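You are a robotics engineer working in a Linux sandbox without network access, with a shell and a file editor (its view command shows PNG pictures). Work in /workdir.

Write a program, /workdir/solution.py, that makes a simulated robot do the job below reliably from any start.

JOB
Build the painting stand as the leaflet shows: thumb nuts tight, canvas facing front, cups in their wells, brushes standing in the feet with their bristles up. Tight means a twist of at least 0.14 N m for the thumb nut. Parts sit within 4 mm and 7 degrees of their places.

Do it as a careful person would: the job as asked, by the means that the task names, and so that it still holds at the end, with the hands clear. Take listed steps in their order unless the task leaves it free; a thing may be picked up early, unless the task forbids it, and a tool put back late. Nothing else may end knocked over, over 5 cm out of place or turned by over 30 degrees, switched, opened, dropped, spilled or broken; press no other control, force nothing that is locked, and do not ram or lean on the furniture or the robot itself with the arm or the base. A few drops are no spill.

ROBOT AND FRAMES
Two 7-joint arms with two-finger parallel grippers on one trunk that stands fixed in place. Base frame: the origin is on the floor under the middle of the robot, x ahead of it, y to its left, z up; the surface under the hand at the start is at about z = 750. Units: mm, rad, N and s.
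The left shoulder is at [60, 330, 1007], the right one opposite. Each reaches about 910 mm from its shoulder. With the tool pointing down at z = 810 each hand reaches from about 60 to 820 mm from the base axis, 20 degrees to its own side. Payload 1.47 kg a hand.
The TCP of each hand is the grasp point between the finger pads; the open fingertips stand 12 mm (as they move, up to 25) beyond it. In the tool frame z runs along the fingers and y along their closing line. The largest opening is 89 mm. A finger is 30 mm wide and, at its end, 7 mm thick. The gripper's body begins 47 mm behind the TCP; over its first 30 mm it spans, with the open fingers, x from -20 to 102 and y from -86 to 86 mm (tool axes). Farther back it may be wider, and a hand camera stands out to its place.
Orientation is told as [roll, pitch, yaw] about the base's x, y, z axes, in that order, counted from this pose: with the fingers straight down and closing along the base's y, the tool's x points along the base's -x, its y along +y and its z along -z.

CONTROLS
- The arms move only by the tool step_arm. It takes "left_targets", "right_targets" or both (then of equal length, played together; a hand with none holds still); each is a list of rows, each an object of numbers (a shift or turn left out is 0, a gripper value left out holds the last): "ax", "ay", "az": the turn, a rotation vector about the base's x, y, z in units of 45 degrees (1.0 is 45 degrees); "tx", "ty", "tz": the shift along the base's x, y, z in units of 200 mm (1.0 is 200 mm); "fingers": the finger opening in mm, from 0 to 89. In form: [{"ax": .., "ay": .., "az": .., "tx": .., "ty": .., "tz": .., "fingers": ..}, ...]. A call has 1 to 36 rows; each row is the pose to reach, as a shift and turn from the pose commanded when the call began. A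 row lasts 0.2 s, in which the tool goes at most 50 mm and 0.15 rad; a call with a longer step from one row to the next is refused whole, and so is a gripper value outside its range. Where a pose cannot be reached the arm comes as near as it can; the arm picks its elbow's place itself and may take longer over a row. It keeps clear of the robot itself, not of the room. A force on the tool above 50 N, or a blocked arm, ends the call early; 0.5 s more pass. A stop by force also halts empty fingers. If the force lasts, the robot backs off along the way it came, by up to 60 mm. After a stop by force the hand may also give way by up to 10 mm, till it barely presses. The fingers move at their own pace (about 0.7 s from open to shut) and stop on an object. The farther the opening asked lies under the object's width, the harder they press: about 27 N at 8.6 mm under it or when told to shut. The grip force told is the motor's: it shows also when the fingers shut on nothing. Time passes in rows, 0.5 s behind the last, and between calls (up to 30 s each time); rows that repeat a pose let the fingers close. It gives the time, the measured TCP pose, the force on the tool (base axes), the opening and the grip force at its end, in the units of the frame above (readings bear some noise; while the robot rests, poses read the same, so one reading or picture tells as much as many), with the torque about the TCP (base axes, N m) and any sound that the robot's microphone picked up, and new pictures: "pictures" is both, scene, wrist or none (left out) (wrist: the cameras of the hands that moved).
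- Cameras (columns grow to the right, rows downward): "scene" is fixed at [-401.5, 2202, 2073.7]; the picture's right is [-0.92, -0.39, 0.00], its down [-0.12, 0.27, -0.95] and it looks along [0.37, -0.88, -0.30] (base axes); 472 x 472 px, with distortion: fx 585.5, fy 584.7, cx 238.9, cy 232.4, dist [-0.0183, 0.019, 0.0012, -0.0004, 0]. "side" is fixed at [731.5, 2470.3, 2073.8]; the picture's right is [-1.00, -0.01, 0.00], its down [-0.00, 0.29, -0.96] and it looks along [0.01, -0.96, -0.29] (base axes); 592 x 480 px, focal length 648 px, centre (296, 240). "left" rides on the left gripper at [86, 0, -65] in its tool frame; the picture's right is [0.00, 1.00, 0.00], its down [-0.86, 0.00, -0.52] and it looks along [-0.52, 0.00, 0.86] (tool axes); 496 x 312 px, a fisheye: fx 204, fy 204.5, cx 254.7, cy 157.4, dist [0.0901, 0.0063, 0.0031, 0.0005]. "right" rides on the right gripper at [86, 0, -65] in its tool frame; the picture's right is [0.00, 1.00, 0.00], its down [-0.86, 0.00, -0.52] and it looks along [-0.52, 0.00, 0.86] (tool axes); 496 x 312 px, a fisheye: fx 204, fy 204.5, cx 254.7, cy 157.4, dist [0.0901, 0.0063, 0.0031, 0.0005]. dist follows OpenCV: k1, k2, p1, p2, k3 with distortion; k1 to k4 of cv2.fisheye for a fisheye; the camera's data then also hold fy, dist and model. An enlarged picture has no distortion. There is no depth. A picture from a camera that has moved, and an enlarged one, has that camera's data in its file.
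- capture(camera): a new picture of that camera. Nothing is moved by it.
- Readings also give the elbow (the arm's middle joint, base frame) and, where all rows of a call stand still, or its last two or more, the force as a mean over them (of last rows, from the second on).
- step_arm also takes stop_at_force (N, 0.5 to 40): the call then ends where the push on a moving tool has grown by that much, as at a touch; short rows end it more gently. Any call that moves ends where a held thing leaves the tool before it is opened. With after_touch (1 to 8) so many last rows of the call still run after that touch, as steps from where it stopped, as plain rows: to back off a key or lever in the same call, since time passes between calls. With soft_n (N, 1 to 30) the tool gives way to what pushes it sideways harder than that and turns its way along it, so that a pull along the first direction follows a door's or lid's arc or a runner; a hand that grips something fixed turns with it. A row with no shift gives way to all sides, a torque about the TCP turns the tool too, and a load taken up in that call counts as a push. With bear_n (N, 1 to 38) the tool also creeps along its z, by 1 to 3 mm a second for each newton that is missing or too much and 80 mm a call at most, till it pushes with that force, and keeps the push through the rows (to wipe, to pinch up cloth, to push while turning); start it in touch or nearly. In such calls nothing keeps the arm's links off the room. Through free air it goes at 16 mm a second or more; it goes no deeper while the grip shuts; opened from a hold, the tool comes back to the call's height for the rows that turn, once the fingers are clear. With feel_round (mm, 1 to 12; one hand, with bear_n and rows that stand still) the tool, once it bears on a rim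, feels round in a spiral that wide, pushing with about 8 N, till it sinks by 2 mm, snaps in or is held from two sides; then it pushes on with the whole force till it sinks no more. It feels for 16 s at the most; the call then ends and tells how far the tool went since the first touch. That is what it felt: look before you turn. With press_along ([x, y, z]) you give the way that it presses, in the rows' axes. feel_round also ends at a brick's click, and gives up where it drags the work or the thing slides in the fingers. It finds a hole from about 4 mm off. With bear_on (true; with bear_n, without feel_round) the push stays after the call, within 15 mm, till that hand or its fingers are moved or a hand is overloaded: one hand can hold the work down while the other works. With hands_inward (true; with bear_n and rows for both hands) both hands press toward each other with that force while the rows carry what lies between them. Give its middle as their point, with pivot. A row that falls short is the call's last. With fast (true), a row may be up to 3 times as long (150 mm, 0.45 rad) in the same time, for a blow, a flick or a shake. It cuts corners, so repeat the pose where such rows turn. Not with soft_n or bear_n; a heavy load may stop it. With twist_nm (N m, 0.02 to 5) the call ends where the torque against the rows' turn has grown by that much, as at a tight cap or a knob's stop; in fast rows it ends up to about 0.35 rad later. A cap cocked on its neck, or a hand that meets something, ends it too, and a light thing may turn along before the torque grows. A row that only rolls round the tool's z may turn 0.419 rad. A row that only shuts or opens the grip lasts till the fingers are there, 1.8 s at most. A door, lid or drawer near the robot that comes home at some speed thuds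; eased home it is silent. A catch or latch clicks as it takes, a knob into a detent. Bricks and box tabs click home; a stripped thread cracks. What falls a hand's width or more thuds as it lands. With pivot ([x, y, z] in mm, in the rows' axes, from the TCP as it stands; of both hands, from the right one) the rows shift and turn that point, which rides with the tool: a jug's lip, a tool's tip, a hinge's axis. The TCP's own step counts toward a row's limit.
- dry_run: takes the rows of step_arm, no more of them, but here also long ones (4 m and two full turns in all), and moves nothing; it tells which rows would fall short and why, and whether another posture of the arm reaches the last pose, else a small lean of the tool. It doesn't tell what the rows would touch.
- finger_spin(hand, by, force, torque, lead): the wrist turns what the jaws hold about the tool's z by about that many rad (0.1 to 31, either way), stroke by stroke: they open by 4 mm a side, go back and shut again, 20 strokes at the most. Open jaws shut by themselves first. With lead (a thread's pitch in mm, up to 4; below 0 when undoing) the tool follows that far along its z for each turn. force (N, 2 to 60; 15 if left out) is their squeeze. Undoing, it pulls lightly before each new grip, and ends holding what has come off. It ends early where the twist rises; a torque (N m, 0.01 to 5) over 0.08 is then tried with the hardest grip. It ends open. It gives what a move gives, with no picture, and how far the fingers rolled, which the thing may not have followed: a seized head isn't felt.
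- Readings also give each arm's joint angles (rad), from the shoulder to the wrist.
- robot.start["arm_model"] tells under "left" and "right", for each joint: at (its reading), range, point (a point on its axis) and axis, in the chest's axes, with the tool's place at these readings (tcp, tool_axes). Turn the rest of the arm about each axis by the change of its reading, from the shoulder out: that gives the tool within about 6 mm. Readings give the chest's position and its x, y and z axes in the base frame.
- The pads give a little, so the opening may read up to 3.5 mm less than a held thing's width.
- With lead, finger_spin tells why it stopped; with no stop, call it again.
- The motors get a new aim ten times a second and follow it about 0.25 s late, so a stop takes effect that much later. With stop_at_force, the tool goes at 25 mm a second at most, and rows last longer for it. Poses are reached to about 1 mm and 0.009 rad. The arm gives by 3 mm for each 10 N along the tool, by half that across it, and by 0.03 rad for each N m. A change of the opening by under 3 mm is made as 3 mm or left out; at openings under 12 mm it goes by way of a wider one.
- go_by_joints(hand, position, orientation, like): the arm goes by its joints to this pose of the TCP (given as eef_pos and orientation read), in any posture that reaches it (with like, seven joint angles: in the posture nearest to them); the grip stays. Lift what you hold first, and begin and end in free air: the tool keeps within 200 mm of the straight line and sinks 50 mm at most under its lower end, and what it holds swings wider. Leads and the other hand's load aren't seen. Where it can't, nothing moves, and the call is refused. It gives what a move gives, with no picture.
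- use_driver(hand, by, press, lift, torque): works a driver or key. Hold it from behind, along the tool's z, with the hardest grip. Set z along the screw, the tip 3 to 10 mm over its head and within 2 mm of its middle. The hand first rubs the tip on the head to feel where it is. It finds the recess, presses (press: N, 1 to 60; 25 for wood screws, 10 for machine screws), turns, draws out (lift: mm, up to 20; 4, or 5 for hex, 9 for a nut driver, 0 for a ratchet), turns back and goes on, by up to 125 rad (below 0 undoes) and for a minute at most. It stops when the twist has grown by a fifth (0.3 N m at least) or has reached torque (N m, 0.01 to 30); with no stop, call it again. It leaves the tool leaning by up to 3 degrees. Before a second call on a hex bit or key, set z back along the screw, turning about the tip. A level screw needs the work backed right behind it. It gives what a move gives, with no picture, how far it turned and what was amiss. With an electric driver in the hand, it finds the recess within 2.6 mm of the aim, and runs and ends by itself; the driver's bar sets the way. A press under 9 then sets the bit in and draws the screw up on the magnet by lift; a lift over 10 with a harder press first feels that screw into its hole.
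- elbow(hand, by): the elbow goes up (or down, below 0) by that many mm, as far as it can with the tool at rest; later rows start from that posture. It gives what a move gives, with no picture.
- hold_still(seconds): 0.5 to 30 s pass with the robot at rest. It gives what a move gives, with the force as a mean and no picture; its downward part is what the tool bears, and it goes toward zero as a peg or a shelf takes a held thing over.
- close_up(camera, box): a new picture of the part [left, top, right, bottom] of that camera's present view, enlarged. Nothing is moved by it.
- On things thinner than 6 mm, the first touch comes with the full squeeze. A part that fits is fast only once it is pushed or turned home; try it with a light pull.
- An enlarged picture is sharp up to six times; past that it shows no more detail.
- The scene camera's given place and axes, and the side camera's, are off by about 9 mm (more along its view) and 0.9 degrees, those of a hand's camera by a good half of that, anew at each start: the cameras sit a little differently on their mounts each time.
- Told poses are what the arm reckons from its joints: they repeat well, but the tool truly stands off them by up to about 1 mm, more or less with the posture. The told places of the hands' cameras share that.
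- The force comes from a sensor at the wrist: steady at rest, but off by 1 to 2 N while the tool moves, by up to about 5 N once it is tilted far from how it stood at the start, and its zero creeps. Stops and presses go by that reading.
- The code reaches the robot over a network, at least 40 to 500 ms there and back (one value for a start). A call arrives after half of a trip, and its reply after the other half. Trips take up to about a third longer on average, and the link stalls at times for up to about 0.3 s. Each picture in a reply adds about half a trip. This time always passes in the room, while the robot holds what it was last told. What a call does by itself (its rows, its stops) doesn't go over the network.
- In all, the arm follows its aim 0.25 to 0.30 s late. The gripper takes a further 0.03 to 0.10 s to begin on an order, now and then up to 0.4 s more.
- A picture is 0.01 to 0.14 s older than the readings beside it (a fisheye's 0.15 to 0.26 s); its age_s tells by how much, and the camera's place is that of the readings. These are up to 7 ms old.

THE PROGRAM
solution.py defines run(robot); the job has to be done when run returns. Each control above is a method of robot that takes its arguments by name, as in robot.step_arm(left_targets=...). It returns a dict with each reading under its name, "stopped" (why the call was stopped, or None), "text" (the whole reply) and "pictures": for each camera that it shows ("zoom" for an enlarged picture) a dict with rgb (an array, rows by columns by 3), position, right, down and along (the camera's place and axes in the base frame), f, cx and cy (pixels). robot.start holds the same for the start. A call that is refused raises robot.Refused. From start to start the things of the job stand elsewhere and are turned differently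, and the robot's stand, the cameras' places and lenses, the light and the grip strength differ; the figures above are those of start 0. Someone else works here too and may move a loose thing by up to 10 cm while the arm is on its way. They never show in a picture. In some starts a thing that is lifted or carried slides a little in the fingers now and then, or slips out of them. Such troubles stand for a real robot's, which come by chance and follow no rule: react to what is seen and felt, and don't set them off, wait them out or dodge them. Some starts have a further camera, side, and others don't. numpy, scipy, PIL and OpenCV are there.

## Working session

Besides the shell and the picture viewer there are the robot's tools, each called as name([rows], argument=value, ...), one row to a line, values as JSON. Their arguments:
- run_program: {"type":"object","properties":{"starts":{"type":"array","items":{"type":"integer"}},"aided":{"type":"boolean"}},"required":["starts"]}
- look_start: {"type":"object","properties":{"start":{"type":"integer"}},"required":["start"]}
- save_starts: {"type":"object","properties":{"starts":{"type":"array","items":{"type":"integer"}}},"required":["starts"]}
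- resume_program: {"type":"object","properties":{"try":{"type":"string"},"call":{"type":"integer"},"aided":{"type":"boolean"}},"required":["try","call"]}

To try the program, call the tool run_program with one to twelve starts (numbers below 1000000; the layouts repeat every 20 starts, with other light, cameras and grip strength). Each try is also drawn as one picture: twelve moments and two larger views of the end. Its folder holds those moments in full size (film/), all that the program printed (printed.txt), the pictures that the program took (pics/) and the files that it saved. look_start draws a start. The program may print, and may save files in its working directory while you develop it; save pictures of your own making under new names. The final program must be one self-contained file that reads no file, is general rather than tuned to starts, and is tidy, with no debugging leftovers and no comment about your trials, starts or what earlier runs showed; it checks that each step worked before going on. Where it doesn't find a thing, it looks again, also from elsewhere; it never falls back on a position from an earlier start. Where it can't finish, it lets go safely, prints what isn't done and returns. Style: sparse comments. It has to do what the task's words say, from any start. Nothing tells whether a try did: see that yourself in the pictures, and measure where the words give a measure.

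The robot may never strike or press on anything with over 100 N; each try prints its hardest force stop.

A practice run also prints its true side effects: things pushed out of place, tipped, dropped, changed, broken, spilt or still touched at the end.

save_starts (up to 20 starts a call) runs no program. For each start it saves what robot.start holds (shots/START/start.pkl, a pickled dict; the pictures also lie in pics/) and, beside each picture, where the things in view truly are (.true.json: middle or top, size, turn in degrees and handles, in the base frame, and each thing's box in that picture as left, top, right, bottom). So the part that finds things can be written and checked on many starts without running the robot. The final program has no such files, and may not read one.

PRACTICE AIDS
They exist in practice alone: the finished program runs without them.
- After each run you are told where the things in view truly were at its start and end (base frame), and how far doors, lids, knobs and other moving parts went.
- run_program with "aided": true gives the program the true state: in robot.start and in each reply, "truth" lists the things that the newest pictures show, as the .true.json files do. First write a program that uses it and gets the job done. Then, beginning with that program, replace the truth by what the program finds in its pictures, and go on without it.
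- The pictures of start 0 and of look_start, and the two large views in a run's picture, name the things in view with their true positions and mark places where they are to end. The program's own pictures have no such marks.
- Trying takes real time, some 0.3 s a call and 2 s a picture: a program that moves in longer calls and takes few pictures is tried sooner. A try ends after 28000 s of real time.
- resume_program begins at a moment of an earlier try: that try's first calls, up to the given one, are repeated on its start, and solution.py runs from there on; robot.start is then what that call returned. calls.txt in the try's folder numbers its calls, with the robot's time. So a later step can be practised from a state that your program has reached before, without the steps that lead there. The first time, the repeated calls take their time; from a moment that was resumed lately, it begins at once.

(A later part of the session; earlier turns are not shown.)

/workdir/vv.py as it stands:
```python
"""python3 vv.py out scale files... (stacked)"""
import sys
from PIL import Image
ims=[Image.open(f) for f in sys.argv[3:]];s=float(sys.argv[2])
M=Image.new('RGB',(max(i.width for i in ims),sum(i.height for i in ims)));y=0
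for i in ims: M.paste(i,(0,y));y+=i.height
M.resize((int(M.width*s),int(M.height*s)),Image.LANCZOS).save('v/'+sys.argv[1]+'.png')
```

```bash
cd /workdir && cat src/80_job.py
```

```text
# ---------------------------------------------------------------- the job

class Seat:
    """A place in the stand. Its part comes down into it from the first of the levels and can catch at each of them;
    it first meets its hosts at the spots. The fingers leave it to slide the last of the way, the drop, by itself.
    A shaky part can be knocked out again till the keeper's part is in."""

    def __init__(self, rig, title, place, hosts, levels, spots, drop=0.0):
        self.rig, self.title, self.kind = rig, title, KIT[title.split()[-1]]
        self.place, self.hosts, self.levels, self.stroke = np.array(place, float), hosts, levels, levels[0]
        self.spots, self.drop, self.attempts = np.array(spots, float), drop, 0
        self.part = self.keeper = None
        self.screwed, self.shaky = self.kind.name == 'nut', self.kind.name in ('canvas', 'washer', 'cup', 'brush')
        self.slack = 0 if self.screwed else np.clip(levels[-1] - 4, 0, 12)

    @property
    def nominal(self):
        return self.rig.beam.home @ pose(self.place)

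    @property
    def parts(self):
        return [host.part for host in self.hosts]

    def frame(self, lift=0.0):
        """The part's pose that far over the seat, as the hosts really stand."""
        entry = raised(self.nominal, self.stroke)
        spots = apply(entry, self.spots)
        moves = [host.part.T @ inv(host.nominal) for host in self.hosts]
        real = np.array([apply(move, spot) for move, spot in zip(itertools.cycle(moves), spots)])
        yaw = turn_of(moves[0])[2]
        if len(moves) > 1:
            yaw = cross(unit(spots[0] - spots[1]), unit(real[0] - real[1]))[2]
        entry = nudged(entry, np.r_[0, 0, 0, 0, 0, 0 if self.kind.round else yaw])
        return pose((real - apply(entry, self.spots)).mean(0) + (lift - self.stroke) * Z) @ entry

    def height(self, part):
        return part.place[2] - self.frame()[2, 3]

    def is_under(self, part, within=8):
        return norm(part.place[:2] - self.frame()[:2, 3]) < within and self.height(part) > -5

    def take_in(self, part):
        self.part, part.built, part.home, part.hosts = part, True, self.nominal, self.parts
        shift_stand(self.rig, {})


def leaflet(rig):
    """The seats in the leaflet's order."""
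    sides = {'left': 1, 'right': -1}
    base = Seat(rig, 'beam', (0, 0, 0), [], [0], [])
    base.part = rig.beam

    def pair(name, x, y, z, hosts, *more):
        return [Seat(rig, f'{side} {name}', (x, s * y, z), [host], *more) for (side, s), host in zip(sides.items(), hosts)]

    def on_posts(name, x, z, levels, bottom):
        return Seat(rig, name, (x, 0, z), posts, levels, [(-x, s * POST_Y, bottom) for s in sides.values()])

    feet = pair('foot', 0, FOOT_Y, 13, [base] * 2, [32, 19.7, 12], [(-24, 0, -13), (24, 0, -13)])
    posts = pair('post', 0, POST_Y, 117, [base] * 2, [26], [(0, 0, -111)])
    blocks = pair('block', 0, POST_Y, 47, posts, [196, 174], [(0, 0, -15)])
    ledge = on_posts('ledge', -5.5, 69, [166, 144], -7)
    canvas = Seat(rig, 'canvas', (-17, 0, 118), [ledge], [8], [(0, 66, -50), (0, -66, -50)])
    clamp = on_posts('clamp', -12.5, 170, [65, 43, 5], -7)
    rail = on_posts('rail', 0, 212, [22], -6)
    mast = Seat(rig, 'mast', (0, 0, 126), [rail], [212, 171, 70, 26], [(0, 0, -120)])
    washers = pair('washer', 0, POST_Y, 220, posts, [10], [(0, 0, -2)], 3.0)
    nuts = pair('nut', 0, POST_Y, 229.5, posts, [6], [(0, 0, -7.5)])
    cups = pair('cup', -6, WELL_Y, 82, [ledge] * 2, [8], [(0, 0, -14)])
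    brushes = pair('brush', BRUSH_X, FOOT_Y, 70, feet, [21], [(0, 0, -65)])
    for seat, keeper in zip([canvas, *washers], [clamp, *nuts]):
        seat.keeper = keeper
    return [*feet, *posts, *blocks, ledge, canvas, clamp, rail, mast, *washers, *nuts, *cups, *brushes]


OVER, PUSH, TWIST, ATTEMPTS = 3.0, 2.8, 0.22, 14


def line_up(plan, seat, lift, watched, reach):
    """Brings the held part to that height over its seat, as exactly as the arm allows."""
    arm, part = plan.arm, plan.part
    for allowed in (0.5, 0.5, 1.5, 1.5, 2.5):
        measure(arm, apply(raised(part.T, -2), seat.spots), watched, reach)
        wanted, reach = seat.frame(lift), 1.5
        miss, askew_by = apply(wanted, seat.spots) - apply(part.T, seat.spots), twist_between(part.T, wanted)[3:]
        dev.log('off', miss.ravel(), askew_by * 1e3)
        tilt = norm(askew_by[:2 if part.kind.round else 3]) / 0.012
        off = max(norm(miss[:, :2]).max(), 0.5 * tilt)
        if off > 0.5:
            release_height(plan, seat)
            if tilt < 1 and norm(np.ptp(miss[:, :2], axis=0)) < 0.6:
                wanted = pose(miss.mean(0)) @ part.T
            arm.shift(wanted @ inv(arm.hold), **({'stop_at_force': 5} if off > 3 else {}))
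            check_grip(plan)
        if off < allowed:
            return
    raise Trouble(f'the {part.kind.name} can not be lined up with its place')


def release_height(plan, seat):
    """How near to its seat the hand can bring the part, the way that it holds it."""
    arm = plan.arm
    hand, things = hand_boxes(plan.width, GAPE).at(inv(arm.hold)), Room(arm).things
    for lift in np.arange(seat.drop, seat.slack + 0.1):
        if hand.at(seat.frame(lift)).gap(things) > (-0.5 if lift + 1 > seat.slack else 0.5):
            return lift
    raise Trouble(f'the {seat.kind.name} has slid too far in the fingers')


def bring_over(plan, seat):
    """Carries the part to just over its seat, with the other hand watching; tells whether that hand does."""
    arm = plan.arm
    travel(arm, plan.put)
    check_grip(plan)
    measure(arm, apply(seat.frame(seat.stroke + HOVER / 2), seat.spots), False, 5)
    seated = seat.frame(release_height(plan, seat)) @ inv(arm.hold)
    arm.move(seat.frame(seat.stroke + HOVER / 2) @ inv(arm.hold), 15, stop_at_force=6)
    check_grip(plan)
    arm.move(seat.frame(seat.stroke + 5) @ inv(arm.hold), 2, stop_at_force=4)
    path = arm.chain.follow(through([arm.T, seated, pose(plan.put_way) @ seated]), arm.q[None])[0][0]
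    watched = watch(arm, seat.parts, apply(seat.frame(seat.stroke), seat.spots), [arm.q, *path])
    dev.log('watched', watched, arm.other.T[:3, 3], arm.other.T[:3, 2])
    check_grip(plan)
    line_up(plan, seat, seat.stroke + 5, watched, 3)
    return watched


def push_home(plan, seat, watched):
    """Lowers the part into its seat; where it catches, it is felt in, or looked at and set right.
    Tells whether it went as far as the hand can take it."""
    arm, part = plan.arm, plan.part
    arm.rest()
    best, fruitless, zero = np.inf, 0, arm.force
    while fruitless < 7:
        height, home = seat.height(part), seat.stroke - 1 if seat.screwed else release_height(plan, seat)
        depth = height - home + (OVER if seat.screwed or not home else 0)
        stopped = sink(arm, depth, [height - level for level in seat.levels + [home]], PUSH + 0.3 * fruitless)
        check_grip(plan)
        left = seat.height(part) - home
        dev.log('descent', bool(stopped), 'left', left, 'home', float(home), arm.force - zero, arm.torque)
        best, fruitless = min(best, left), 0 if left < best - 3 else fruitless + 1
        if left < 1.5 or fruitless > 0 and left + home < min(seat.slack, 5):
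            return left < 1.5
        if fruitless % 2 == 0:
            feel(arm, 1.5 + 0.25 * fruitless, 0.2 / max(norm(seat.spots[0, :2]), 24), zero)
            dev.log('wiggled', seat.height(part) - home, arm.force - zero)
        else:
            arm.move(raised(arm.aim, 2.5))
            line_up(plan, seat, seat.height(part), watched, 3)
    raise Trouble(f'the {seat.title} does not go in')


def tighten(plan, seat):
    """Screws the held nut down; tells whether it got tight."""
    arm = plan.arm
    park(arm.other)
    while seat.height(plan.part) > -4:
        reply = arm.call('finger_spin', hand=arm.name, by=25.0, torque=TWIST, lead=1.0)
        arm.aim = arm.T.copy()
        dev.log('spun', reply['stopped'], seat.height(plan.part), arm.width, reply['text'][-700:], list(reply))
        if reply['stopped']:
            return 'torque asked' in reply['stopped']
    return False


def sits_in(seat, part, views):
    """Whether the views show the part in its seat. If they show it near by, it is taken to be there."""
    rig = seat.rig
    spots, look = apply(seat.frame(), seat.spots), ((2, 2, 3, 0.02, 0.02, 0.02), None, views, [part])
    dev.keep('after', (seat, part, views))
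    fits = [fit_with(rig, spots, part.kind, seat.frame(), *look, 3, True)]
    if fits[0][0].score < 0.85:
        fits += [fit_with(rig, spots, part.kind, T, *look, 6, False) for T in (seat.frame(), part.T)]
    body, stand = max(fits, key=lambda f: f[0].worth)
    dev.draw('after', body.traces, views)
    if body.score > 0.45:
        shift_stand(rig, stand)
        part.T = body.T
    off = twist_between(seat.frame(), body.T)
    dev.log('after', seat.title, off * dev.K, [round(float(f[0].score), 2) for f in fits], [round(float(b.score), 2) for b in stand.values()], apply(inv(rig.beam.T), part.place))
    return body.score > 0.45 and norm(off[:2]) < 3.6 and -OVER < off[2] < 2.5 and norm(off[3:5 if part.kind.round else 6]) < 5 * DEG


def build_in(plan, seat):
    arm, part, watched = plan.arm, plan.part, False
    take(plan)
    if part.lift:
        watched = bring_over(plan, seat)
        home = push_home(plan, seat, watched)
    if seat.screwed:
        home, watched = tighten(plan, seat), False
    let_go(plan)
    if seat.screwed and not home:
        raise Trouble(f'the {seat.title} does not get tight')
    groups = np.r_[part.boxes.corners(), around(part.place, 35)], around(apply(part.T, seat.spots).mean(0), 45)
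    if not (home and sits_in(seat, part, both_views(arm, groups, watched))
            or sits_in(seat, part, close_looks(seat.rig, part))):
        raise Trouble(f'the {seat.title} does not sit in its place')
    seat.take_in(part)


def find_again(seat, part):
    """Looks for a part that is not where it was: in its seat if it was last over that, else all around."""
    rig, last = seat.rig, part.T
    if seat.is_under(part, 30):
        for lift in [0] + [level for level in seat.levels if 8 < level < seat.height(part) + 3]:
            part.T = seat.frame(lift)
            if inspect(rig, part):
                return
    rig.parts.remove(part)
    near = np.clip(last[:3, 3], rig.middle - (110, 420, 0), rig.middle + (150, 420, 0))
    dev.log('search', part.kind.name, near)
    search(rig, [part.kind], [[near + 110 * Y, near - 110 * Y], *whole_table(rig)])


def loose_parts(seat):
    """The loose parts that would suit the seat, once it is sure how each of them lies."""
    rig, kind = seat.rig, seat.kind
    for _ in range(4):
        parts = [p for p in rig.parts if p.kind is kind and not p.built]
        if not parts and not search(rig, [kind], whole_table(rig)):
            seat.attempts = max(seat.attempts, ATTEMPTS - 1)
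            break
        for part in parts:
            if not part.sure and not inspect(rig, part):
                find_again(seat, part)
        parts = [p for p in rig.parts if p.kind is kind and not p.built]
        if parts and all(p.sure for p in parts):
            return [p for p in parts if seat.is_under(p)] or parts
    raise Trouble(f'no loose {kind.name} is to be found')


def choose(seat, parts):
    """The best plan for one of the parts: to the seat, or else to a spot where it can be taken anew.
    None if a part had to be rolled over or slid clear first."""
    rig, goal, stroke = seat.rig, seat.frame(seat.drop), seat.stroke - seat.drop
    for part in parts:
        part.lift = LIFT
        if seat.is_under(part):
            threaded = seat.screwed and seat.height(part) < seat.stroke - 1 and part.T[2, 2] > 0.99
            part.lift = 0 if threaded else max(LIFT, seat.stroke - seat.height(part) + HOVER)
    plans = [plan for part in parts if (plan := best_plan(rig, part, goal, stroke, seat.spots))]
    if plans:
        return min(plans, key=lambda plan: plan.cost)
    for gape in GAPE, SLIT:
        liftable = [part for part in parts if can_lift(rig, part, gape)]
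        for way, part in itertools.product((detour, handover, clear_away), liftable):
            if plan := way(rig, part, goal, stroke, gape):
                return plan
    if any(way(rig, part) for way, part in itertools.product((roll_over, slide), parts)):
        return None
    parts[0].sure = False
    raise Trouble(f'the {seat.kind.name} can not be gripped where it lies')


def attempt(seat):
    """One go at building a part into the seat; tells whether it went without trouble."""
    plan = None
    try:
        parts = loose_parts(seat)
        if seat.is_under(parts[0]) and not seat.screwed and sits_in(seat, parts[0], close_looks(seat.rig, parts[0])):
            seat.take_in(parts[0])
            return True
        plan = choose(seat, parts)
        dev.plan(plan)
        if plan and plan.stroke:
            build_in(plan, seat)
        elif plan:
            take(plan)
            set_down(plan)
        return True
    except Trouble as trouble:
        print(f'{seat.title}: {trouble}')
        dev.log('TROUBLE', seat.title, trouble)
        with noted():
            recover(seat, plan, trouble)
        return False


@contextlib.contextmanager
def noted():
    """Tells of a trouble and goes on."""
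    try:
        yield
    except Trouble as trouble:
        print(f'Trouble: {trouble}.')
        dev.log('TROUBLE noted', trouble)


def recover(seat, plan, trouble):
    """Gets the hands empty and clear, and finds a part that has got lost."""
    lost = isinstance(trouble, Lost)
    if plan and not lost:
        plan.part.failed.append((plan.arm, plan.start @ plan.grasp))
    for holder in filter(None, (plan, plan and plan.giver)):
        try:
            if holder.arm.load:
                put_aside(holder)
                lost = False
        except Lost:
            lost = True
        except Trouble:
            unload(holder)
    for arm in seat.rig.arms:
        open_up(arm)
        if isinstance(trouble, NoWay):
            with contextlib.suppress(NoWay):
                park(arm)
    if lost:
        find_again(seat, plan.part)


def review(seat):
    """Looks whether the part still sits in the seat, and counts it as loose again if not."""
    part = seat.part
    seat.part, part.built, part.sure = None, False, False
    if not any(sits_in(seat, part, close_looks(seat.rig, part, count)) for count in (1, 2)):
        raise Trouble(f'the {seat.title} has left its place')
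    seat.take_in(part)


def build(seats):
    """Fills the seats in their order. After a mishap it looks at the parts that nothing holds yet."""
    while seat := next((seat for seat in seats if seat.part is None), None):
        if seat.attempts >= ATTEMPTS:
            raise Trouble(f'the {seat.title} could not be built in')
        dev.log('=====', seat.title)
        seat.attempts += 1
        if not attempt(seat):
            for built in seats:
                if built.part and built.shaky and not (built.keeper and built.keeper.part):
                    with noted():
                        review(built)
        dev.keep(seat.title.replace(' ', '_'), (seat.rig, seats))


def run(robot):
    dev.robot = robot = dev.wrap(robot)
    rig, seats = Rig(robot), []
    try:
        first = find_beam(rig)
        seats = leaflet(rig)
        calibrate(first)
        calibrate(first.other)
        find_leaflet(rig)
        search(rig, STOCK, whole_table(rig), wary=False)
        rig.furnish()
        build(seats)
    except Trouble as trouble:
        print(f'Stopped: {trouble}.')
        dev.log('STOPPED', trouble)
    for arm in rig.arms:
        with noted():
            park(arm)
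    undone = [seat.title for seat in seats if seat.part is None]
    print('The stand is built.' if seats and not undone else f'Not done: {", ".join(undone) or "all of it"}.')
```

```bash
cd /workdir && for s in 1 14; do echo "--- $s"; grep -nE "=====|DROP|found|inspect|push|down|TROUBLE|STOPPED|plan |search" runs/026_start$s/log.txt | cut -c1-230 | sed -n '6,70p'; done
```

```text
--- 1
20:[99 110s c89] found post [641.39 258.06 773.96] [ 1. -0. -0.] 0.88 0.08 True True
21:[99 110s c89] found foot [ 459.02 -289.92  773.97] [-0.  0.  1.] 0.91 0.07 True True
22:[99 110s c89] found foot [ 725.05 -386.49  761.93] [0. 0. 1.] 0.92 0.12 True True
23:[99 110s c89] found rail [394.95 231.66 766.93] [-0.  0.  1.] 0.95 inf True True
24:[99 110s c89] found block [ 487.04 -403.57  775.94] [-0.  0.  1.] 0.86 0.16 True True
25:[99 110s c89] found brush [412.48 -30.91 771.56] [1. 0. 0.] 0.99 0.26 True True
26:[99 110s c89] found brush [636.9  -30.92 771.55] [1. 0. 0.] 0.99 0.26 True True
27:[99 110s c89] found nut [420.93 364.77 768.45] [-0.  0.  1.] 0.90 0.26 True True
28:[99 110s c89] found cup [ 548.86 -400.42  774.95] [-0.  0.  1.] 0.84 0.40 True True
29:[99 110s c89] found washer [ 418.69 -260.95  769.96] [ 0. -0.  1.] 0.82 inf True True
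30:[99 110s c89] found block [ 365.2  -394.06  767.59] [0.44 0.   0.9 ] 0.91 0.25 False True
31:[99 110s c89] found washer [ 418.82 -206.07  769.96] [0. 0. 1.] 0.80 inf True False
32:[99 110s c89] found cup [ 605.41 -405.25  774.96] [-0.  0.  1.] 0.79 0.41 True False
33:[99 110s c89] found nut [ 415.35 -331.02  768.45] [ 0. -0.  1.] 0.76 0.15 True False
34:[99 110s c89] ===== left foot
35:[99 110s c91] plan foot right direct cost 4.03 tip [ 52.   0. -10.] w 18.00 pick z [-0. -0. -1.] put z [ 0.  0. -1.] x [ 1. -0.  0.] up [-0.  0.  1.] [0. 0. 1.]
37:[107 151s c92] down None [-0.15 -0.12 -0.61  3.31  2.04 -1.39] [0.4 0.4 0.4]
56:[152 197s c93] ===== right foot
57:[152 197s c94] plan foot right direct cost 4.08 tip [51.  0. -3.] w 18.00 pick z [ 0.08 -0.25 -0.97] put z [ 0.26 -0.   -0.97] x [ 0.97 -0.    0.26] up [0. 0. 1.] [0. 0. 1.]
59:[162 211s c94] down None [-0.61 -0.3  -0.64  0.27  0.08  0.98] [0.1 0.  0.5]
72:[212 252s c97] ===== left post
73:[212 252s c100] plan post left direct cost 2.89 tip [ -0.  -2. -50.] w 12.00 pick z [ 0.    0.5  -0.87] put z [-0.   -0.87 -0.5 ] x [-0.   -0.5   0.87] up [-0.  1. -0.] [0. 0. 1.]
75:[222 268s c100] down None [ 0.02  0.13  0.45  0.75 -0.02 -3.38] [ 0.5  0.8 -0.8]
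78:[228 275s c101] DROP post aimed at [670.  93. 835.] w 2.60
79:[228 275s c101] TROUBLE left post dropped on purpose
80:[229 277s c101] search post [670.26  92.5  760.96]
81:[248 292s c117] found post [668.9   93.61 758.95] [-0.96  0.29 -0.05] 0.87 0.12 False True
82:[248 292s c117] ===== left post
83:[248 292s c118] plan post left direct cost 2.90 tip [ -0.  -2. -50.] w 12.00 pick z [ 0.    0.5  -0.87] put z [-0.   -0.87 -0.5 ] x [-0.   -0.5   0.87] up [ 0.  1. -0.] [0. 0. 1.]
85:[258 323s c118] down None [ 0.05  0.39  0.12 -1.21  4.31 -1.96] [ 0.5  0.7 -0.9]
94:[286 353s c120] ===== right post
95:[286 353s c123] push post right [668.9   93.61 758.95] [   5.54 -110.92    0.  ] [17.05 49.13  0.  ] [-0.07  0.98  0.18  0.98  0.03  0.18  0.17  0.19 -0.97]
96:[293 374s c124] down [  0.3    0.26 -40.    -1.    -0.81  -0.56] [-0.2  0.4  1.1]
97:[294 376s c124] pushed 52.27 [0.  0.3 1.1]
98:[297 380s c124] ===== right post
99:[308 399s c125] inspect post [ -10.21   18.12    6.09 -946.82 -212.78 2927.46] 0.33 0.05 False [-0.94 -0.33  0.04]
100:[314 408s c127] inspect post [ -3.98  -0.42  -8.13   7.37 207.09 -11.98] 0.07 inf False [-0.99  0.09 -0.08]
101:[314 408s c127] search post [674.26 138.3  760.96]
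102:[331 421s c147] found post [668.54  94.44 754.95] [ 1. -0. -0.] 0.78 0.01 True False
103:[338 451s c148] inspect post [ 2.02  0.59  0.03 -0.   -0.    4.17] 0.70 0.04 True [ 1. -0. -0.]
104:[344 460s c151] inspect post [ 2.17  0.44  0.04 -0.    0.    3.88] 0.81 0.03 True [ 1. -0. -0.]
105:[344 460s c157] push post left [670.7   94.88 754.98] [ -4.1  110.92   0.  ] [  7.34 -51.48   0.  ] [ 0.04 -1.    0.   -0.97 -0.04 -0.26  0.26  0.01 -0.97]
106:[348 479s c157] down [  0.3    0.05 -39.93  -2.07   1.72   1.27] [-0.3 -1.  -0.5]
107:[349 481s c157] pushed 52.32 [-0.4 -0.3 -0.8]
108:[352 485s c157] ===== right post
109:[359 495s c159] inspect post [-4.96  6.78  0.01 -0.   -0.    7.51] 0.80 0.02 True [ 1. -0.  0.]
110:[365 505s c162] inspect post [-4.89  6.64  0.02 -0.   -0.    7.34] 0.84 0.05 True [ 1. -0.  0.]
111:[365 505s c168] push post right [669.83  53.93 754.97] [   2.16 -110.98    0.  ] [ 9.6 12.8  0. ] [-0.02  1.   -0.    1.    0.02 -0.   -0.    0.   -1.  ]
112:[373 533s c169] down [  0.03  -0.46 -40.02  -0.96  -2.02   1.37] [-0.1  0.4  0.6]
113:[374 534s c169] pushed 15.69 [-0.1  0.3  0.2]
114:[377 538s c169] ===== right post
115:[388 556s c171] inspect post [ -3.19  -3.29   0.01   0.    -0.   -27.25] 0.67 0.04 True [ 1. -0. -0.]
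116:[395 566s c174] inspect post [ -3.27  -3.39   0.02  -0.     0.   -28.07] 0.80 0.05 True [ 1. -0.  0.]
117:[395 566s c180] push post right [670.03  60.04 754.98] [   2.77 -110.97    0.  ] [ 9.53 12.85  0.  ] [-0.02  1.   -0.    1.    0.02 -0.   -0.    0.   -1.  ]
118:[402 592s c180] down [ -0.09  -0.18 -39.32  -2.95  -2.07  -2.2 ] [-0.2  0.4  0.8]
119:[403 593s c180] pushed 15.96 [-0.1  0.2  0.3]
120:[406 597s c180] ===== right post
121:[417 615s c182] inspect post [ -2.95  -1.93   0.01   0.    -0.   -22.02] 0.71 0.03 True [ 1. -0. -0.]
122:[424 626s c185] inspect post [ -2.71  -2.     0.02  -0.     0.   -23.02] 0.82 0.05 True [1. 0. 0.]
123:[424 626s c192] push post right [670.74  67.55 754.98] [   3.95 -110.93    0.  ] [-3.35 93.94  0.  ] [-1.   -0.04 -0.   -0.04  1.   -0.   -0.   -0.   -1.  ]
124:[431 651s c193] down [ -0.4    0.09 -40.32   1.93   2.07  -0.61] [0.  0.2 0.8]
125:[432 655s c193] pushed 93.85 [-0.2  0.5  0.4]
126:[435 659s c193] ===== right post
127:[446 676s c194] inspect post [   2.75   -0.42    0.47    2.63 -271.42    0.45] 0.83 0.15 False [ 0.96 -0.27  0.  ]
128:[446 676s c196] push post left [671.36 157.1  755.43] [ -2.87 110.99   0.  ] [ 21.62 -26.24   0.  ] [ 0.03 -1.    0.   -1.   -0.03  0.    0.    0.   -1.  ]
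--- 14
20:[99 143s c39] found post [641.32 259.54 774.65] [ 1. -0. -0.] 0.88 0.07 True True
21:[99 143s c39] found foot [ 517.35 -280.33  774.65] [-0.  0.  1.] 1.00 0.16 True True
22:[99 143s c39] found foot [ 336.14 -213.73  758.65] [0. 1. 0.] 0.97 0.00 True False
23:[99 143s c39] found rail [419.1  235.33 767.61] [-0.  0.  1.] 0.89 inf True True
24:[99 143s c39] found block [ 362.82 -458.55  764.62] [ 0. -0.  1.] 0.94 0.24 True True
25:[99 143s c39] found block [ 355.54 -350.04  764.63] [ 0. -0.  1.] 0.91 0.25 True True
26:[99 143s c39] found brush [637.64 -29.53 772.24] [1. 0. 0.] 0.99 0.24 True True
27:[99 143s c39] found brush [413.21 -30.21 772.25] [ 1.  0. -0.] 0.99 0.25 True True
28:[99 143s c39] found nut [ 416.98 -330.64  769.14] [-0.  0.  1.] 0.86 0.19 True True
29:[99 143s c39] found nut [409.58 399.77 769.13] [-0.  0.  1.] 0.86 0.22 True True
30:[99 143s c39] found cup [ 550.7  -415.68  775.64] [-0.  0.  1.] 1.05 0.62 True True
31:[99 143s c39] found cup [ 621.21 -415.91  775.64] [-0.  0.  1.] 0.94 0.55 True True
32:[99 143s c39] found washer [ 420.06 -260.45  770.65] [0. 0. 1.] 0.86 inf True True
33:[99 143s c39] found washer [ 419.97 -205.33  770.65] [0. 0. 1.] 0.84 inf True True
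34:[99 143s c39] ===== left foot
35:[106 189s c41] inspect foot [   -0.11     1.03    -0.02 -2948.16  1085.33    -0.01] 0.97 0.09 True [-0. -1. -0.]
36:[106 189s c43] plan foot right direct cost 3.93 tip [-52.   0. -10.] w 18.00 pick z [-0. -0. -1.] put z [ 0.  0. -1.] x [1. 0. 0.] up [-0.  0.  1.] [0. 0. 1.]
38:[113 202s c43] down None [ 0.26  0.49 -0.07  4.33  2.01  3.  ] [0.5 0.2 0.1]
52:[157 258s c45] ===== right foot
53:[157 258s c59] plan foot left DETOUR cost 3.51 tip [41.  0.  0.] w 26.00 pick z [-0.13 -0.36 -0.92] put z [ 0.92 -0.   -0.38] x [-0.38 -0.   -0.92] up [-0. -1. -0.] [ 1. -0. -0.]
55:[167 292s c60] down None [ 0.63  0.07  0.19 -1.62 -1.48 -0.78] [ 0.  -0.3  0. ]
59:[182 314s c60] set down [ 1.22  0.64  0.17 -0.02 -0.    2.27] 0.89
60:[182 314s c60] ===== right foot
61:[182 314s c60] plan foot left direct cost 6.23 tip [ 52.   0. -10.] w 18.00 pick z [ 0. -1.  0.] put z [ 0.  0. -1.] x [1. 0. 0.] up [ 1.  0. -0.] [0. 0. 1.]
63:[191 330s c61] down None [ 0.14  0.18 -0.05  0.86 -3.57 -1.94] [ 0.1 -0.6 -0.2]
78:[236 387s c63] ===== left post
79:[236 387s c66] plan post left direct cost 2.89 tip [ -0.  -2. -50.] w 12.00 pick z [-0.    0.5  -0.87] put z [ 0.   -0.87 -0.5 ] x [ 0.   -0.5   0.87] up [-0.  1. -0.] [0. 0. 1.]
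81:[246 409s c67] down None [ 0.66  0.17 -0.19 -0.4  -0.   -1.04] [-0.4 -0.3  0. ]
84:[252 419s c67] DROP post aimed at [674. 116. 815.] w 2.30
85:[252 419s c67] TROUBLE left post dropped on purpose
86:[253 420s c67] search post [673.52 116.25 761.65]
87:[264 434s c68] found post [672.83 118.71 755.65] [ 1. -0. -0.] 0.85 0.07 True True
88:[264 434s c68] ===== left post
89:[264 434s c70] plan post left direct cost 2.90 tip [ -0.  -2. -50.] w 12.00 pick z [-0.    0.5  -0.87] put z [ 0.   -0.87 -0.5 ] x [ 0.   -0.5   0.87] up [ 0.  1. -0.] [0. 0. 1.]
91:[272 448s c70] down None [ 0.18 -0.09  0.11  1.59  1.74  0.08] [-0.2 -0.2  0. ]
100:[300 486s c72] ===== right post
101:[300 486s c74] push post right [672.83 118.71 755.65] [  -2.27 -110.98    0.  ] [ 7.75 33.11  0.  ] [ 0.    0.98  0.18  0.98 -0.04  0.18  0.19  0.18 -0.97]
102:[307 508s c74] down [ -0.35   0.09 -40.39  -2.04   2.22   0.29] [ 0.2 -0.2  0. ]
103:[308 511s c74] pushed 34.29 [ 0.2 -0.5 -0.5]
104:[311 515s c74] ===== right post
105:[322 538s c75] inspect post [ -3.91  -0.69   0.02  -0.    -0.   -34.97] 0.63 0.03 True [ 1. -0.  0.]
106:[329 551s c78] inspect post [ -3.47 -12.82  -0.     0.    -0.   -34.39] 0.72 0.04 True [ 1. -0. -0.]
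107:[329 551s c80] push post right [672.91 135.14 755.65] [  -2.8  -110.96    0.  ] [ 5.11 21.4   0.  ] [ 0.03  1.    0.    1.   -0.03  0.    0.   -0.   -1.  ]
108:[337 575s c80] down [ -0.62  -0.48 -35.41  -2.08  -2.95  -1.01] [ 0.2 -0.5  2.1]
109:[339 579s c80] ===== right post
110:[350 602s c81] inspect post [  0.04 -13.45   0.    -0.    -0.    -9.44] 0.83 0.08 True [ 1. -0.  0.]
111:[350 602s c84] plan post left DETOUR cost 6.13 tip [  3.  -0. -97.] w 12.00 pick z [-0.01 -0.26 -0.97] put z [-0.   -0.26 -0.97] x [-0.   -0.97  0.26] up [ 1. -0.  0.] [ 1.  0. -0.]
113:[358 621s c84] down None [-0.04  0.43  0.19  1.67 -3.92 -0.93] [-0.3 -0.2  0.1]
117:[373 642s c84] set down [ 0.68 -0.47  0.   -0.   -0.    0.43] 0.97
118:[373 642s c84] ===== right post
119:[373 642s c85] plan post right direct cost 3.93 tip [ -0.   0. -49.] w 12.00 pick z [-0.    0.26 -0.97] put z [-0.    0.97 -0.26] x [-0.    0.26  0.97] up [-0. -1.  0.] [0. 0. 1.]
121:[382 661s c86] down None [ 0.67  0.3   0.26  0.28  1.93 -4.43] [ 0.1 -0.9  0.2]
124:[389 674s c86] DROP post aimed at [683.  28. 836.] w 2.30
125:[389 674s c86] TROUBLE right post dropped on purpose
126:[390 676s c86] search post [674.92  27.8  761.65]
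127:[413 707s c89] found post [666.29  32.14 755.65] [ 1. -0. -0.] 0.85 0.05 True True
128:[413 707s c89] ===== right post
129:[413 707s c93] push post right [666.29  32.14 755.65] [   0.21 -111.      0.  ] [ -0.27 148.     0.  ] [-0.  1.  0.  1.  0.  0. -0. -0. -1.]
130:[417 728s c93] down [ -0.04  -0.15 -40.01  -0.01   5.     1.94] [ 0.  -0.3  1. ]
131:[418 735s c93] pushed 148.35 [ 0.  -0.5  1.4]
132:[421 740s c93] ===== right post
133:[433 762s c94] inspect post [ 0.31  0.82  0.01 -0.    0.    2.18] 0.89 0.05 True [ 1.  0. -0.]
134:[433 762s c95] push post left [666.34 176.95 755.65] [ -0.45 111.     0.  ] [ 21.04 -26.71   0.  ] [ 0.97  0.   -0.26  0.   -1.   -0.   -0.26 -0.   -0.97]
135:[437 778s c95] down [ -0.13  -0.12 -40.09  -1.92  -1.81   3.07] [-0.2 -0.2  0. ]
136:[438 780s c95] pushed 33.74 [-0.1 -0.2 -0.1]
```

```bash
cd /workdir && for s in 1 14; do echo "--- $s"; grep -nE "=====|DROP|found|inspect|push|down|TROUBLE|STOPPED|plan |search" runs/026_start$s/log.txt | cut -c1-230 | sed -n '71,100p'; done; grep -n "leaflet\|sheet\|beam" runs/026_start1/log.txt | head; grep -n "leaflet\|sheet\|beam" runs/026_start14/log.txt | head; python3 vv.py a 0.75 runs/026_start1/d0344_inspect.jpg runs/026_start1/d0446_inspect.jpg
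```

```text
--- 1
129:[450 689s c196] down [  0.31  -0.19 -39.12  -2.    -0.05   0.39] [-1.  -0.8  1.6]
130:[451 691s c196] pushed 33.85 [-0.1 -0.6 -1.1]
131:[454 695s c196] ===== right post
132:[462 705s c198] inspect post [ -2.4    0.98  -8.45  -3.08 -93.93  72.2 ] 0.27 0.20 False [ 0.93 -0.36  0.01]
133:[462 705s c198] search post [674.26 134.03 760.96]
134:[479 715s c200] found post [668.2  144.97 754.94] [ 1. -0.  0.] 0.84 0.01 True False
135:[486 728s c202] inspect post [ 2.5   0.05  0.02  0.   -0.    6.51] 0.79 0.05 True [ 1. -0. -0.]
136:[493 738s c205] inspect post [ 2.59 -0.03  0.03  0.    0.    6.49] 0.88 0.06 True [ 1.  0. -0.]
137:[493 738s c207] push post left [670.79 144.94 754.97] [ -1.46 110.99   0.  ] [ 13.77 -17.16   0.  ] [ 0.01 -1.    0.   -1.   -0.01  0.    0.    0.   -1.  ]
138:[498 754s c207] down [ -0.18  -0.23 -39.22  -4.04   2.95   1.06] [-0.7 -0.5  1.9]
139:[499 757s c207] pushed 21.34 [-0.3 -0.7 -0.9]
140:[502 761s c207] ===== right post
141:[510 773s c209] inspect post [-4.39 -0.37  0.01 -0.   -0.01 28.05] 0.77 0.01 True [ 1. -0. -0.]
142:[517 784s c212] inspect post [-4.2  -0.54  0.03 -0.   -0.   27.86] 0.86 0.05 True [ 1. -0. -0.]
143:[517 784s c215] push post right [672.2  130.39 754.99] [  -1.11 -110.99    0.  ] [13.05 31.4   0.  ] [-0.01  0.98  0.18  0.98 -0.03  0.18  0.18  0.18 -0.97]
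144:[524 804s c215] down [ -0.03  -0.57 -39.4    2.97  -2.68  -1.06] [0.  0.7 1. ]
145:[525 807s c215] pushed 33.92 [0.  0.4 0.7]
146:[528 811s c215] STOPPED the right post could not be built in
147:[528 811s c215] ===== left block
148:[528 811s c222] plan block right direct cost 1.90 tip [0. 0. 0.] w 32.00 pick z [-0.18 -0.07 -0.98] put z [ 0.    0.61 -0.79] x [-0.   -0.79 -0.61] up [ 0.   -0.44  0.9 ] [0. 0. 1.]
150:[537 827s c222] down None [-0.26  0.08  0.06 -4.93 -2.34 -0.39] [-0.1  0.9  0.3]
161:[571 868s c225] ===== left brush
162:[571 868s c229] plan brush left direct cost 3.29 tip [-4. -4. -0.] w 7.20 pick z [-0.    0.13 -0.99] put z [-0.7  -0.7  -0.13] x [-0.09 -0.09  0.99] up [0.71 0.71 0.  ] [0. 0. 1.]
164:[581 884s c229] down None [-0.09 -0.06  0.31  0.15  1.98 -0.01] [-0.3 -0.8 -0.8]
175:[616 919s c233] ===== right brush
176:[616 919s c235] plan brush right direct cost 3.49 tip [ -0.   1. -10.] w 7.20 pick z [-0.    0.5  -0.87] put z [-0.22  0.84 -0.5 ] x [ 0.13 -0.48 -0.87] up [ 0.26 -0.97  0.  ] [0. 0. 1.]
178:[627 936s c236] down None [ 0.42 -0.28  0.51  0.49 -0.   -1.89] [0.2 0.5 1.3]
--- 14
137:[441 784s c95] ===== right post
138:[449 799s c97] inspect post [   -7.64    22.89    -2.64   114.49    27.09 -3053.87] 0.59 0.50 False [1.   0.07 0.02]
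139:[456 813s c99] inspect post [ -3.05   1.02 -10.53  21.32 -43.13  71.85] 0.19 inf False [ 1.   -0.04 -0.02]
140:[456 813s c99] search post [674.92 153.68 761.65]
141:[473 826s c104] found post [664.36 171.22 764.74] [ 0.96 -0.28 -0.09] 0.87 0.05 False False
142:[480 845s c106] inspect post [  2.54  -0.45  -9.08 -94.85 280.13 -13.97] 0.92 0.09 True [ 1.  0. -0.]
143:[480 845s c107] push post left [666.9  170.77 755.65] [  0.25 111.     0.  ] [ 13.5  -17.37   0.  ] [-0. -1. -0. -1.  0. -0. -0. -0. -1.]
144:[485 863s c107] down [ -0.2    0.04 -40.01   0.     2.     2.5 ] [ 0.  -0.2  0.6]
145:[486 865s c107] pushed 21.95 [-0.3 -0.1  0. ]
146:[489 869s c107] ===== right post
147:[497 884s c109] inspect post [  -3.38    2.43   -0.41   11.35 -279.14   41.11] 0.75 0.11 False [ 0.96 -0.27 -0.02]
148:[504 899s c112] inspect post [-4.5   7.64 -0.01  0.    0.   42.88] 0.80 0.03 True [ 1.  0. -0.]
149:[504 899s c113] push post left [667.8  164.32 755.64] [  1.15 110.99   0.  ] [ 13.36 -17.48   0.  ] [-0.01 -1.   -0.   -1.    0.01 -0.   -0.   -0.   -1.  ]
150:[508 914s c113] down [ -0.25  -0.21 -39.91  -2.     0.02   0.59] [-0.5 -0.1  1. ]
151:[509 916s c113] pushed 22.12 [-0.1  0.  -0.4]
152:[512 920s c113] STOPPED the right post could not be built in
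153:[512 920s c113] ===== left block
154:[512 920s c120] plan block right direct cost 2.01 tip [0. 0. 0.] w 32.00 pick z [-0.61 -0.06 -0.79] put z [-0.    0.61 -0.79] x [ 0.   -0.79 -0.61] up [-0. -0.  1.] [0. 0. 1.]
156:[522 942s c120] down None [-0.12  0.14  0.34 -2.57 -3.27 -4.6 ] [0.5 0.6 1.4]
169:[564 1000s c122] ===== left brush
170:[564 1000s c126] plan brush left direct cost 3.29 tip [-4. -4. -0.] w 7.20 pick z [-0.    0.13 -0.99] put z [-0.7  -0.7  -0.13] x [-0.09 -0.09  0.99] up [ 0.71  0.71 -0.  ] [0. 0. 1.]
172:[573 1022s c126] down None [ 0.27  0.07  0.17  2.32  3.97 -3.35] [-0.1 -0.2  0. ]
175:[581 1034s c126] DROP brush aimed at [673.  17. 841.] w 0.00
176:[581 1034s c126] TROUBLE left brush dropped on purpose
177:[582 1035s c126] search brush [672.72  16.62 761.65]
178:[601 1056s c128] found brush [688.12  16.82 753.25] [ 1. -0.  0.] 0.98 0.14 True True
179:[601 1056s c128] ===== left brush
180:[601 1056s c130] plan brush right direct cost 3.63 tip [  0.   1. -10.] w 7.20 pick z [-0.    0.5  -0.87] put z [ 0.22  0.84 -0.5 ] x [0.13 0.48 0.87] up [-0.26 -0.97  0.  ] [0. 0. 1.]
182:[609 1076s c130] down None [-0.43  0.26 -0.32  1.5   0.01  4.42] [ 0.8 -0.4  0.2]
191:[638 1118s c132] ===== right brush
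1:[4 4s c4] beam [(134, [526.0, -29.0, 762.0], 'left'), (125, [532.0, -38.0, 762.0], 'right')]
14:[61 73s c9] leaflet [  3.92 -51.5    0.     0.     0.    28.  ] 0.7502877
40:[115 158s c92] measure [0.78, 0.78] foot [ 0.6 -0.8  0.3  0.9 -9.1  0.1] 0.78 beam [ 0.8 -0.  -0.1 -0.3  1.1 -0.4] 0.91 
42:[127 167s c93] measure [0.94] foot [-0.1  0.4  0.6 -4.4  8.5 -0.4] 0.94 beam [-0.1  0.3 -0.   2.7 -0.8 -2.7] 0.84 [ 0.4  0.2  0.2  4.5 -2.2 -6.9]
62:[171 220s c95] measure [0.96] foot [ -0.6   0.1   0.5  -1.  -11.4  -3.4] 0.96 beam [ 0.6 -0.  -0.1 -0.   0.2  0. ] 0.71 
64:[183 229s c96] measure [0.96] foot [ 0.4 -0.3 -0.4  0.8 12.1  0.5] 0.96 beam [ 0.4 -0.3  0.  -1.  -0.2 -3.3] 0.98 [-0.5  0.2 -1.8 -3.4 -0.7 -6. ]
66:[191 232s c96] measure [0.95] foot [-0.6 -0.1  0.2  0.6 -1.1  0.2] 0.95 beam [-0.3  0.   0.3  0.1  0.1 -0.3] 0.99 [-0.9  0.2 -1.6 -3.9 -1.  -6.1]
68:[199 234s c97] measure [0.95] foot [ 0.2 -0.  -0.1  0.4  0.1  0.3] 0.95 beam [ 0.   0.1 -0.1  0.2  0.3  0.7] 0.98 [-0.7  0.1 -1.8 -3.7 -0.3 -6. ]
88:[265 330s c118] measure [0.91] post [ 0.4 -0.4 -0.2 -1.9 -5.   0. ] 0.91 beam [ 2.3 -0.4  0.6  0.2  0.1  2.3] 0.93 foot [ 2.1 -0.7  0.6  0.6 -0.1  8.4] 0.78 
90:[275 341s c119] measure [0.82, 0.83] post [ 0.   0.4  1.3  1.1 -1.7  0.9] 0.82 beam [-0.1  0.3 -0.8 -2.2  0.5 -4.3] 0.83 foot [ 0.9  0.4 -1.   1.3  0.8 -2.6] 0.90 [ 2.1  0.7 -0.   1.9 -1.2  2.1]
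1:[4 5s c4] beam [(152, [527.0, -33.0, 762.0], 'left'), (122, [527.0, -25.0, 762.0], 'right'), (81, [492.0, 255.0, 762.0], 'right')]
14:[61 91s c9] leaflet [ -0.98 -30.55   0.     0.     0.    28.  ] 0.6325844
41:[121 212s c43] measure [0.82, 0.82] foot [ 0.1 -0.1 -0.4  0.2  1.1  3.4] 0.82 beam [ 0.8 -0.2  0.3 -1.2 -0.9  0.4] 0.97 
43:[133 226s c44] measure [0.97] foot [ 0.1  0.3  0.3 -0.4 -2.1  0.6] 0.97 beam [-0.2  0.   0.1  0.9  1.2  0.5] 0.94 [-0.4 -0.4 -1.2 -4.6 -3.2 -0.5]
45:[141 230s c44] measure [0.97] foot [0.  0.  0.  0.2 0.5 0.4] 0.97 beam [-0.  -0.   0.  -0.2 -0.2 -0.2] 0.94 [-0.4 -0.3 -1.2 -4.8 -3.2 -0.5]
66:[199 340s c61] measure [0.98] foot [ 0.5  0.4  0.2 -0.  -0.6  2.7] 0.98 beam [ 0.  -0.   0.6  1.   1.7  1.2] 0.90 
68:[211 354s c62] measure [0.91] foot [-0.6  0.  -0.9  0.8  6.6  0.9] 0.91 beam [-0.5 -0.6 -0.4 -0.1  1.2  0.8] 0.85 [ 0.  -0.5 -0.7  3.1  3.7  0.3]
70:[219 358s c63] measure [0.89] foot [ 0.3  0.   0.4  1.  -6.7 -0.9] 0.89 beam [ 0.5 -0.1  0.4 -1.8 -3.6  0.4] 0.86 [ 0.  -0.4  0.2  1.6 -2.2 -0. ]
94:[279 456s c70] measure [0.84, 0.84] post [ 0.3  0.5  0.   2.5  0.1 -0.1] 0.84 beam [ 0.4 -0.2  0.   0.5  0.   1.4] 0.87 foot [0.3 0.2 0.1 0.1 0.  1.8] 0.82 
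96:[289 470s c71] measure [0.86, 0.86] post [-0.2 -0.   1.2  0.3  1.2 -0.2] 0.86 beam [-0.  -0.   0.  -1.1 -1.2  0.3] 0.95 foot [-0.3 -0.  -0.1  1.1  2.3  4.8] 0.89 [ 0.6  0.7 -0.2  0.5  1.3  2.1]
```

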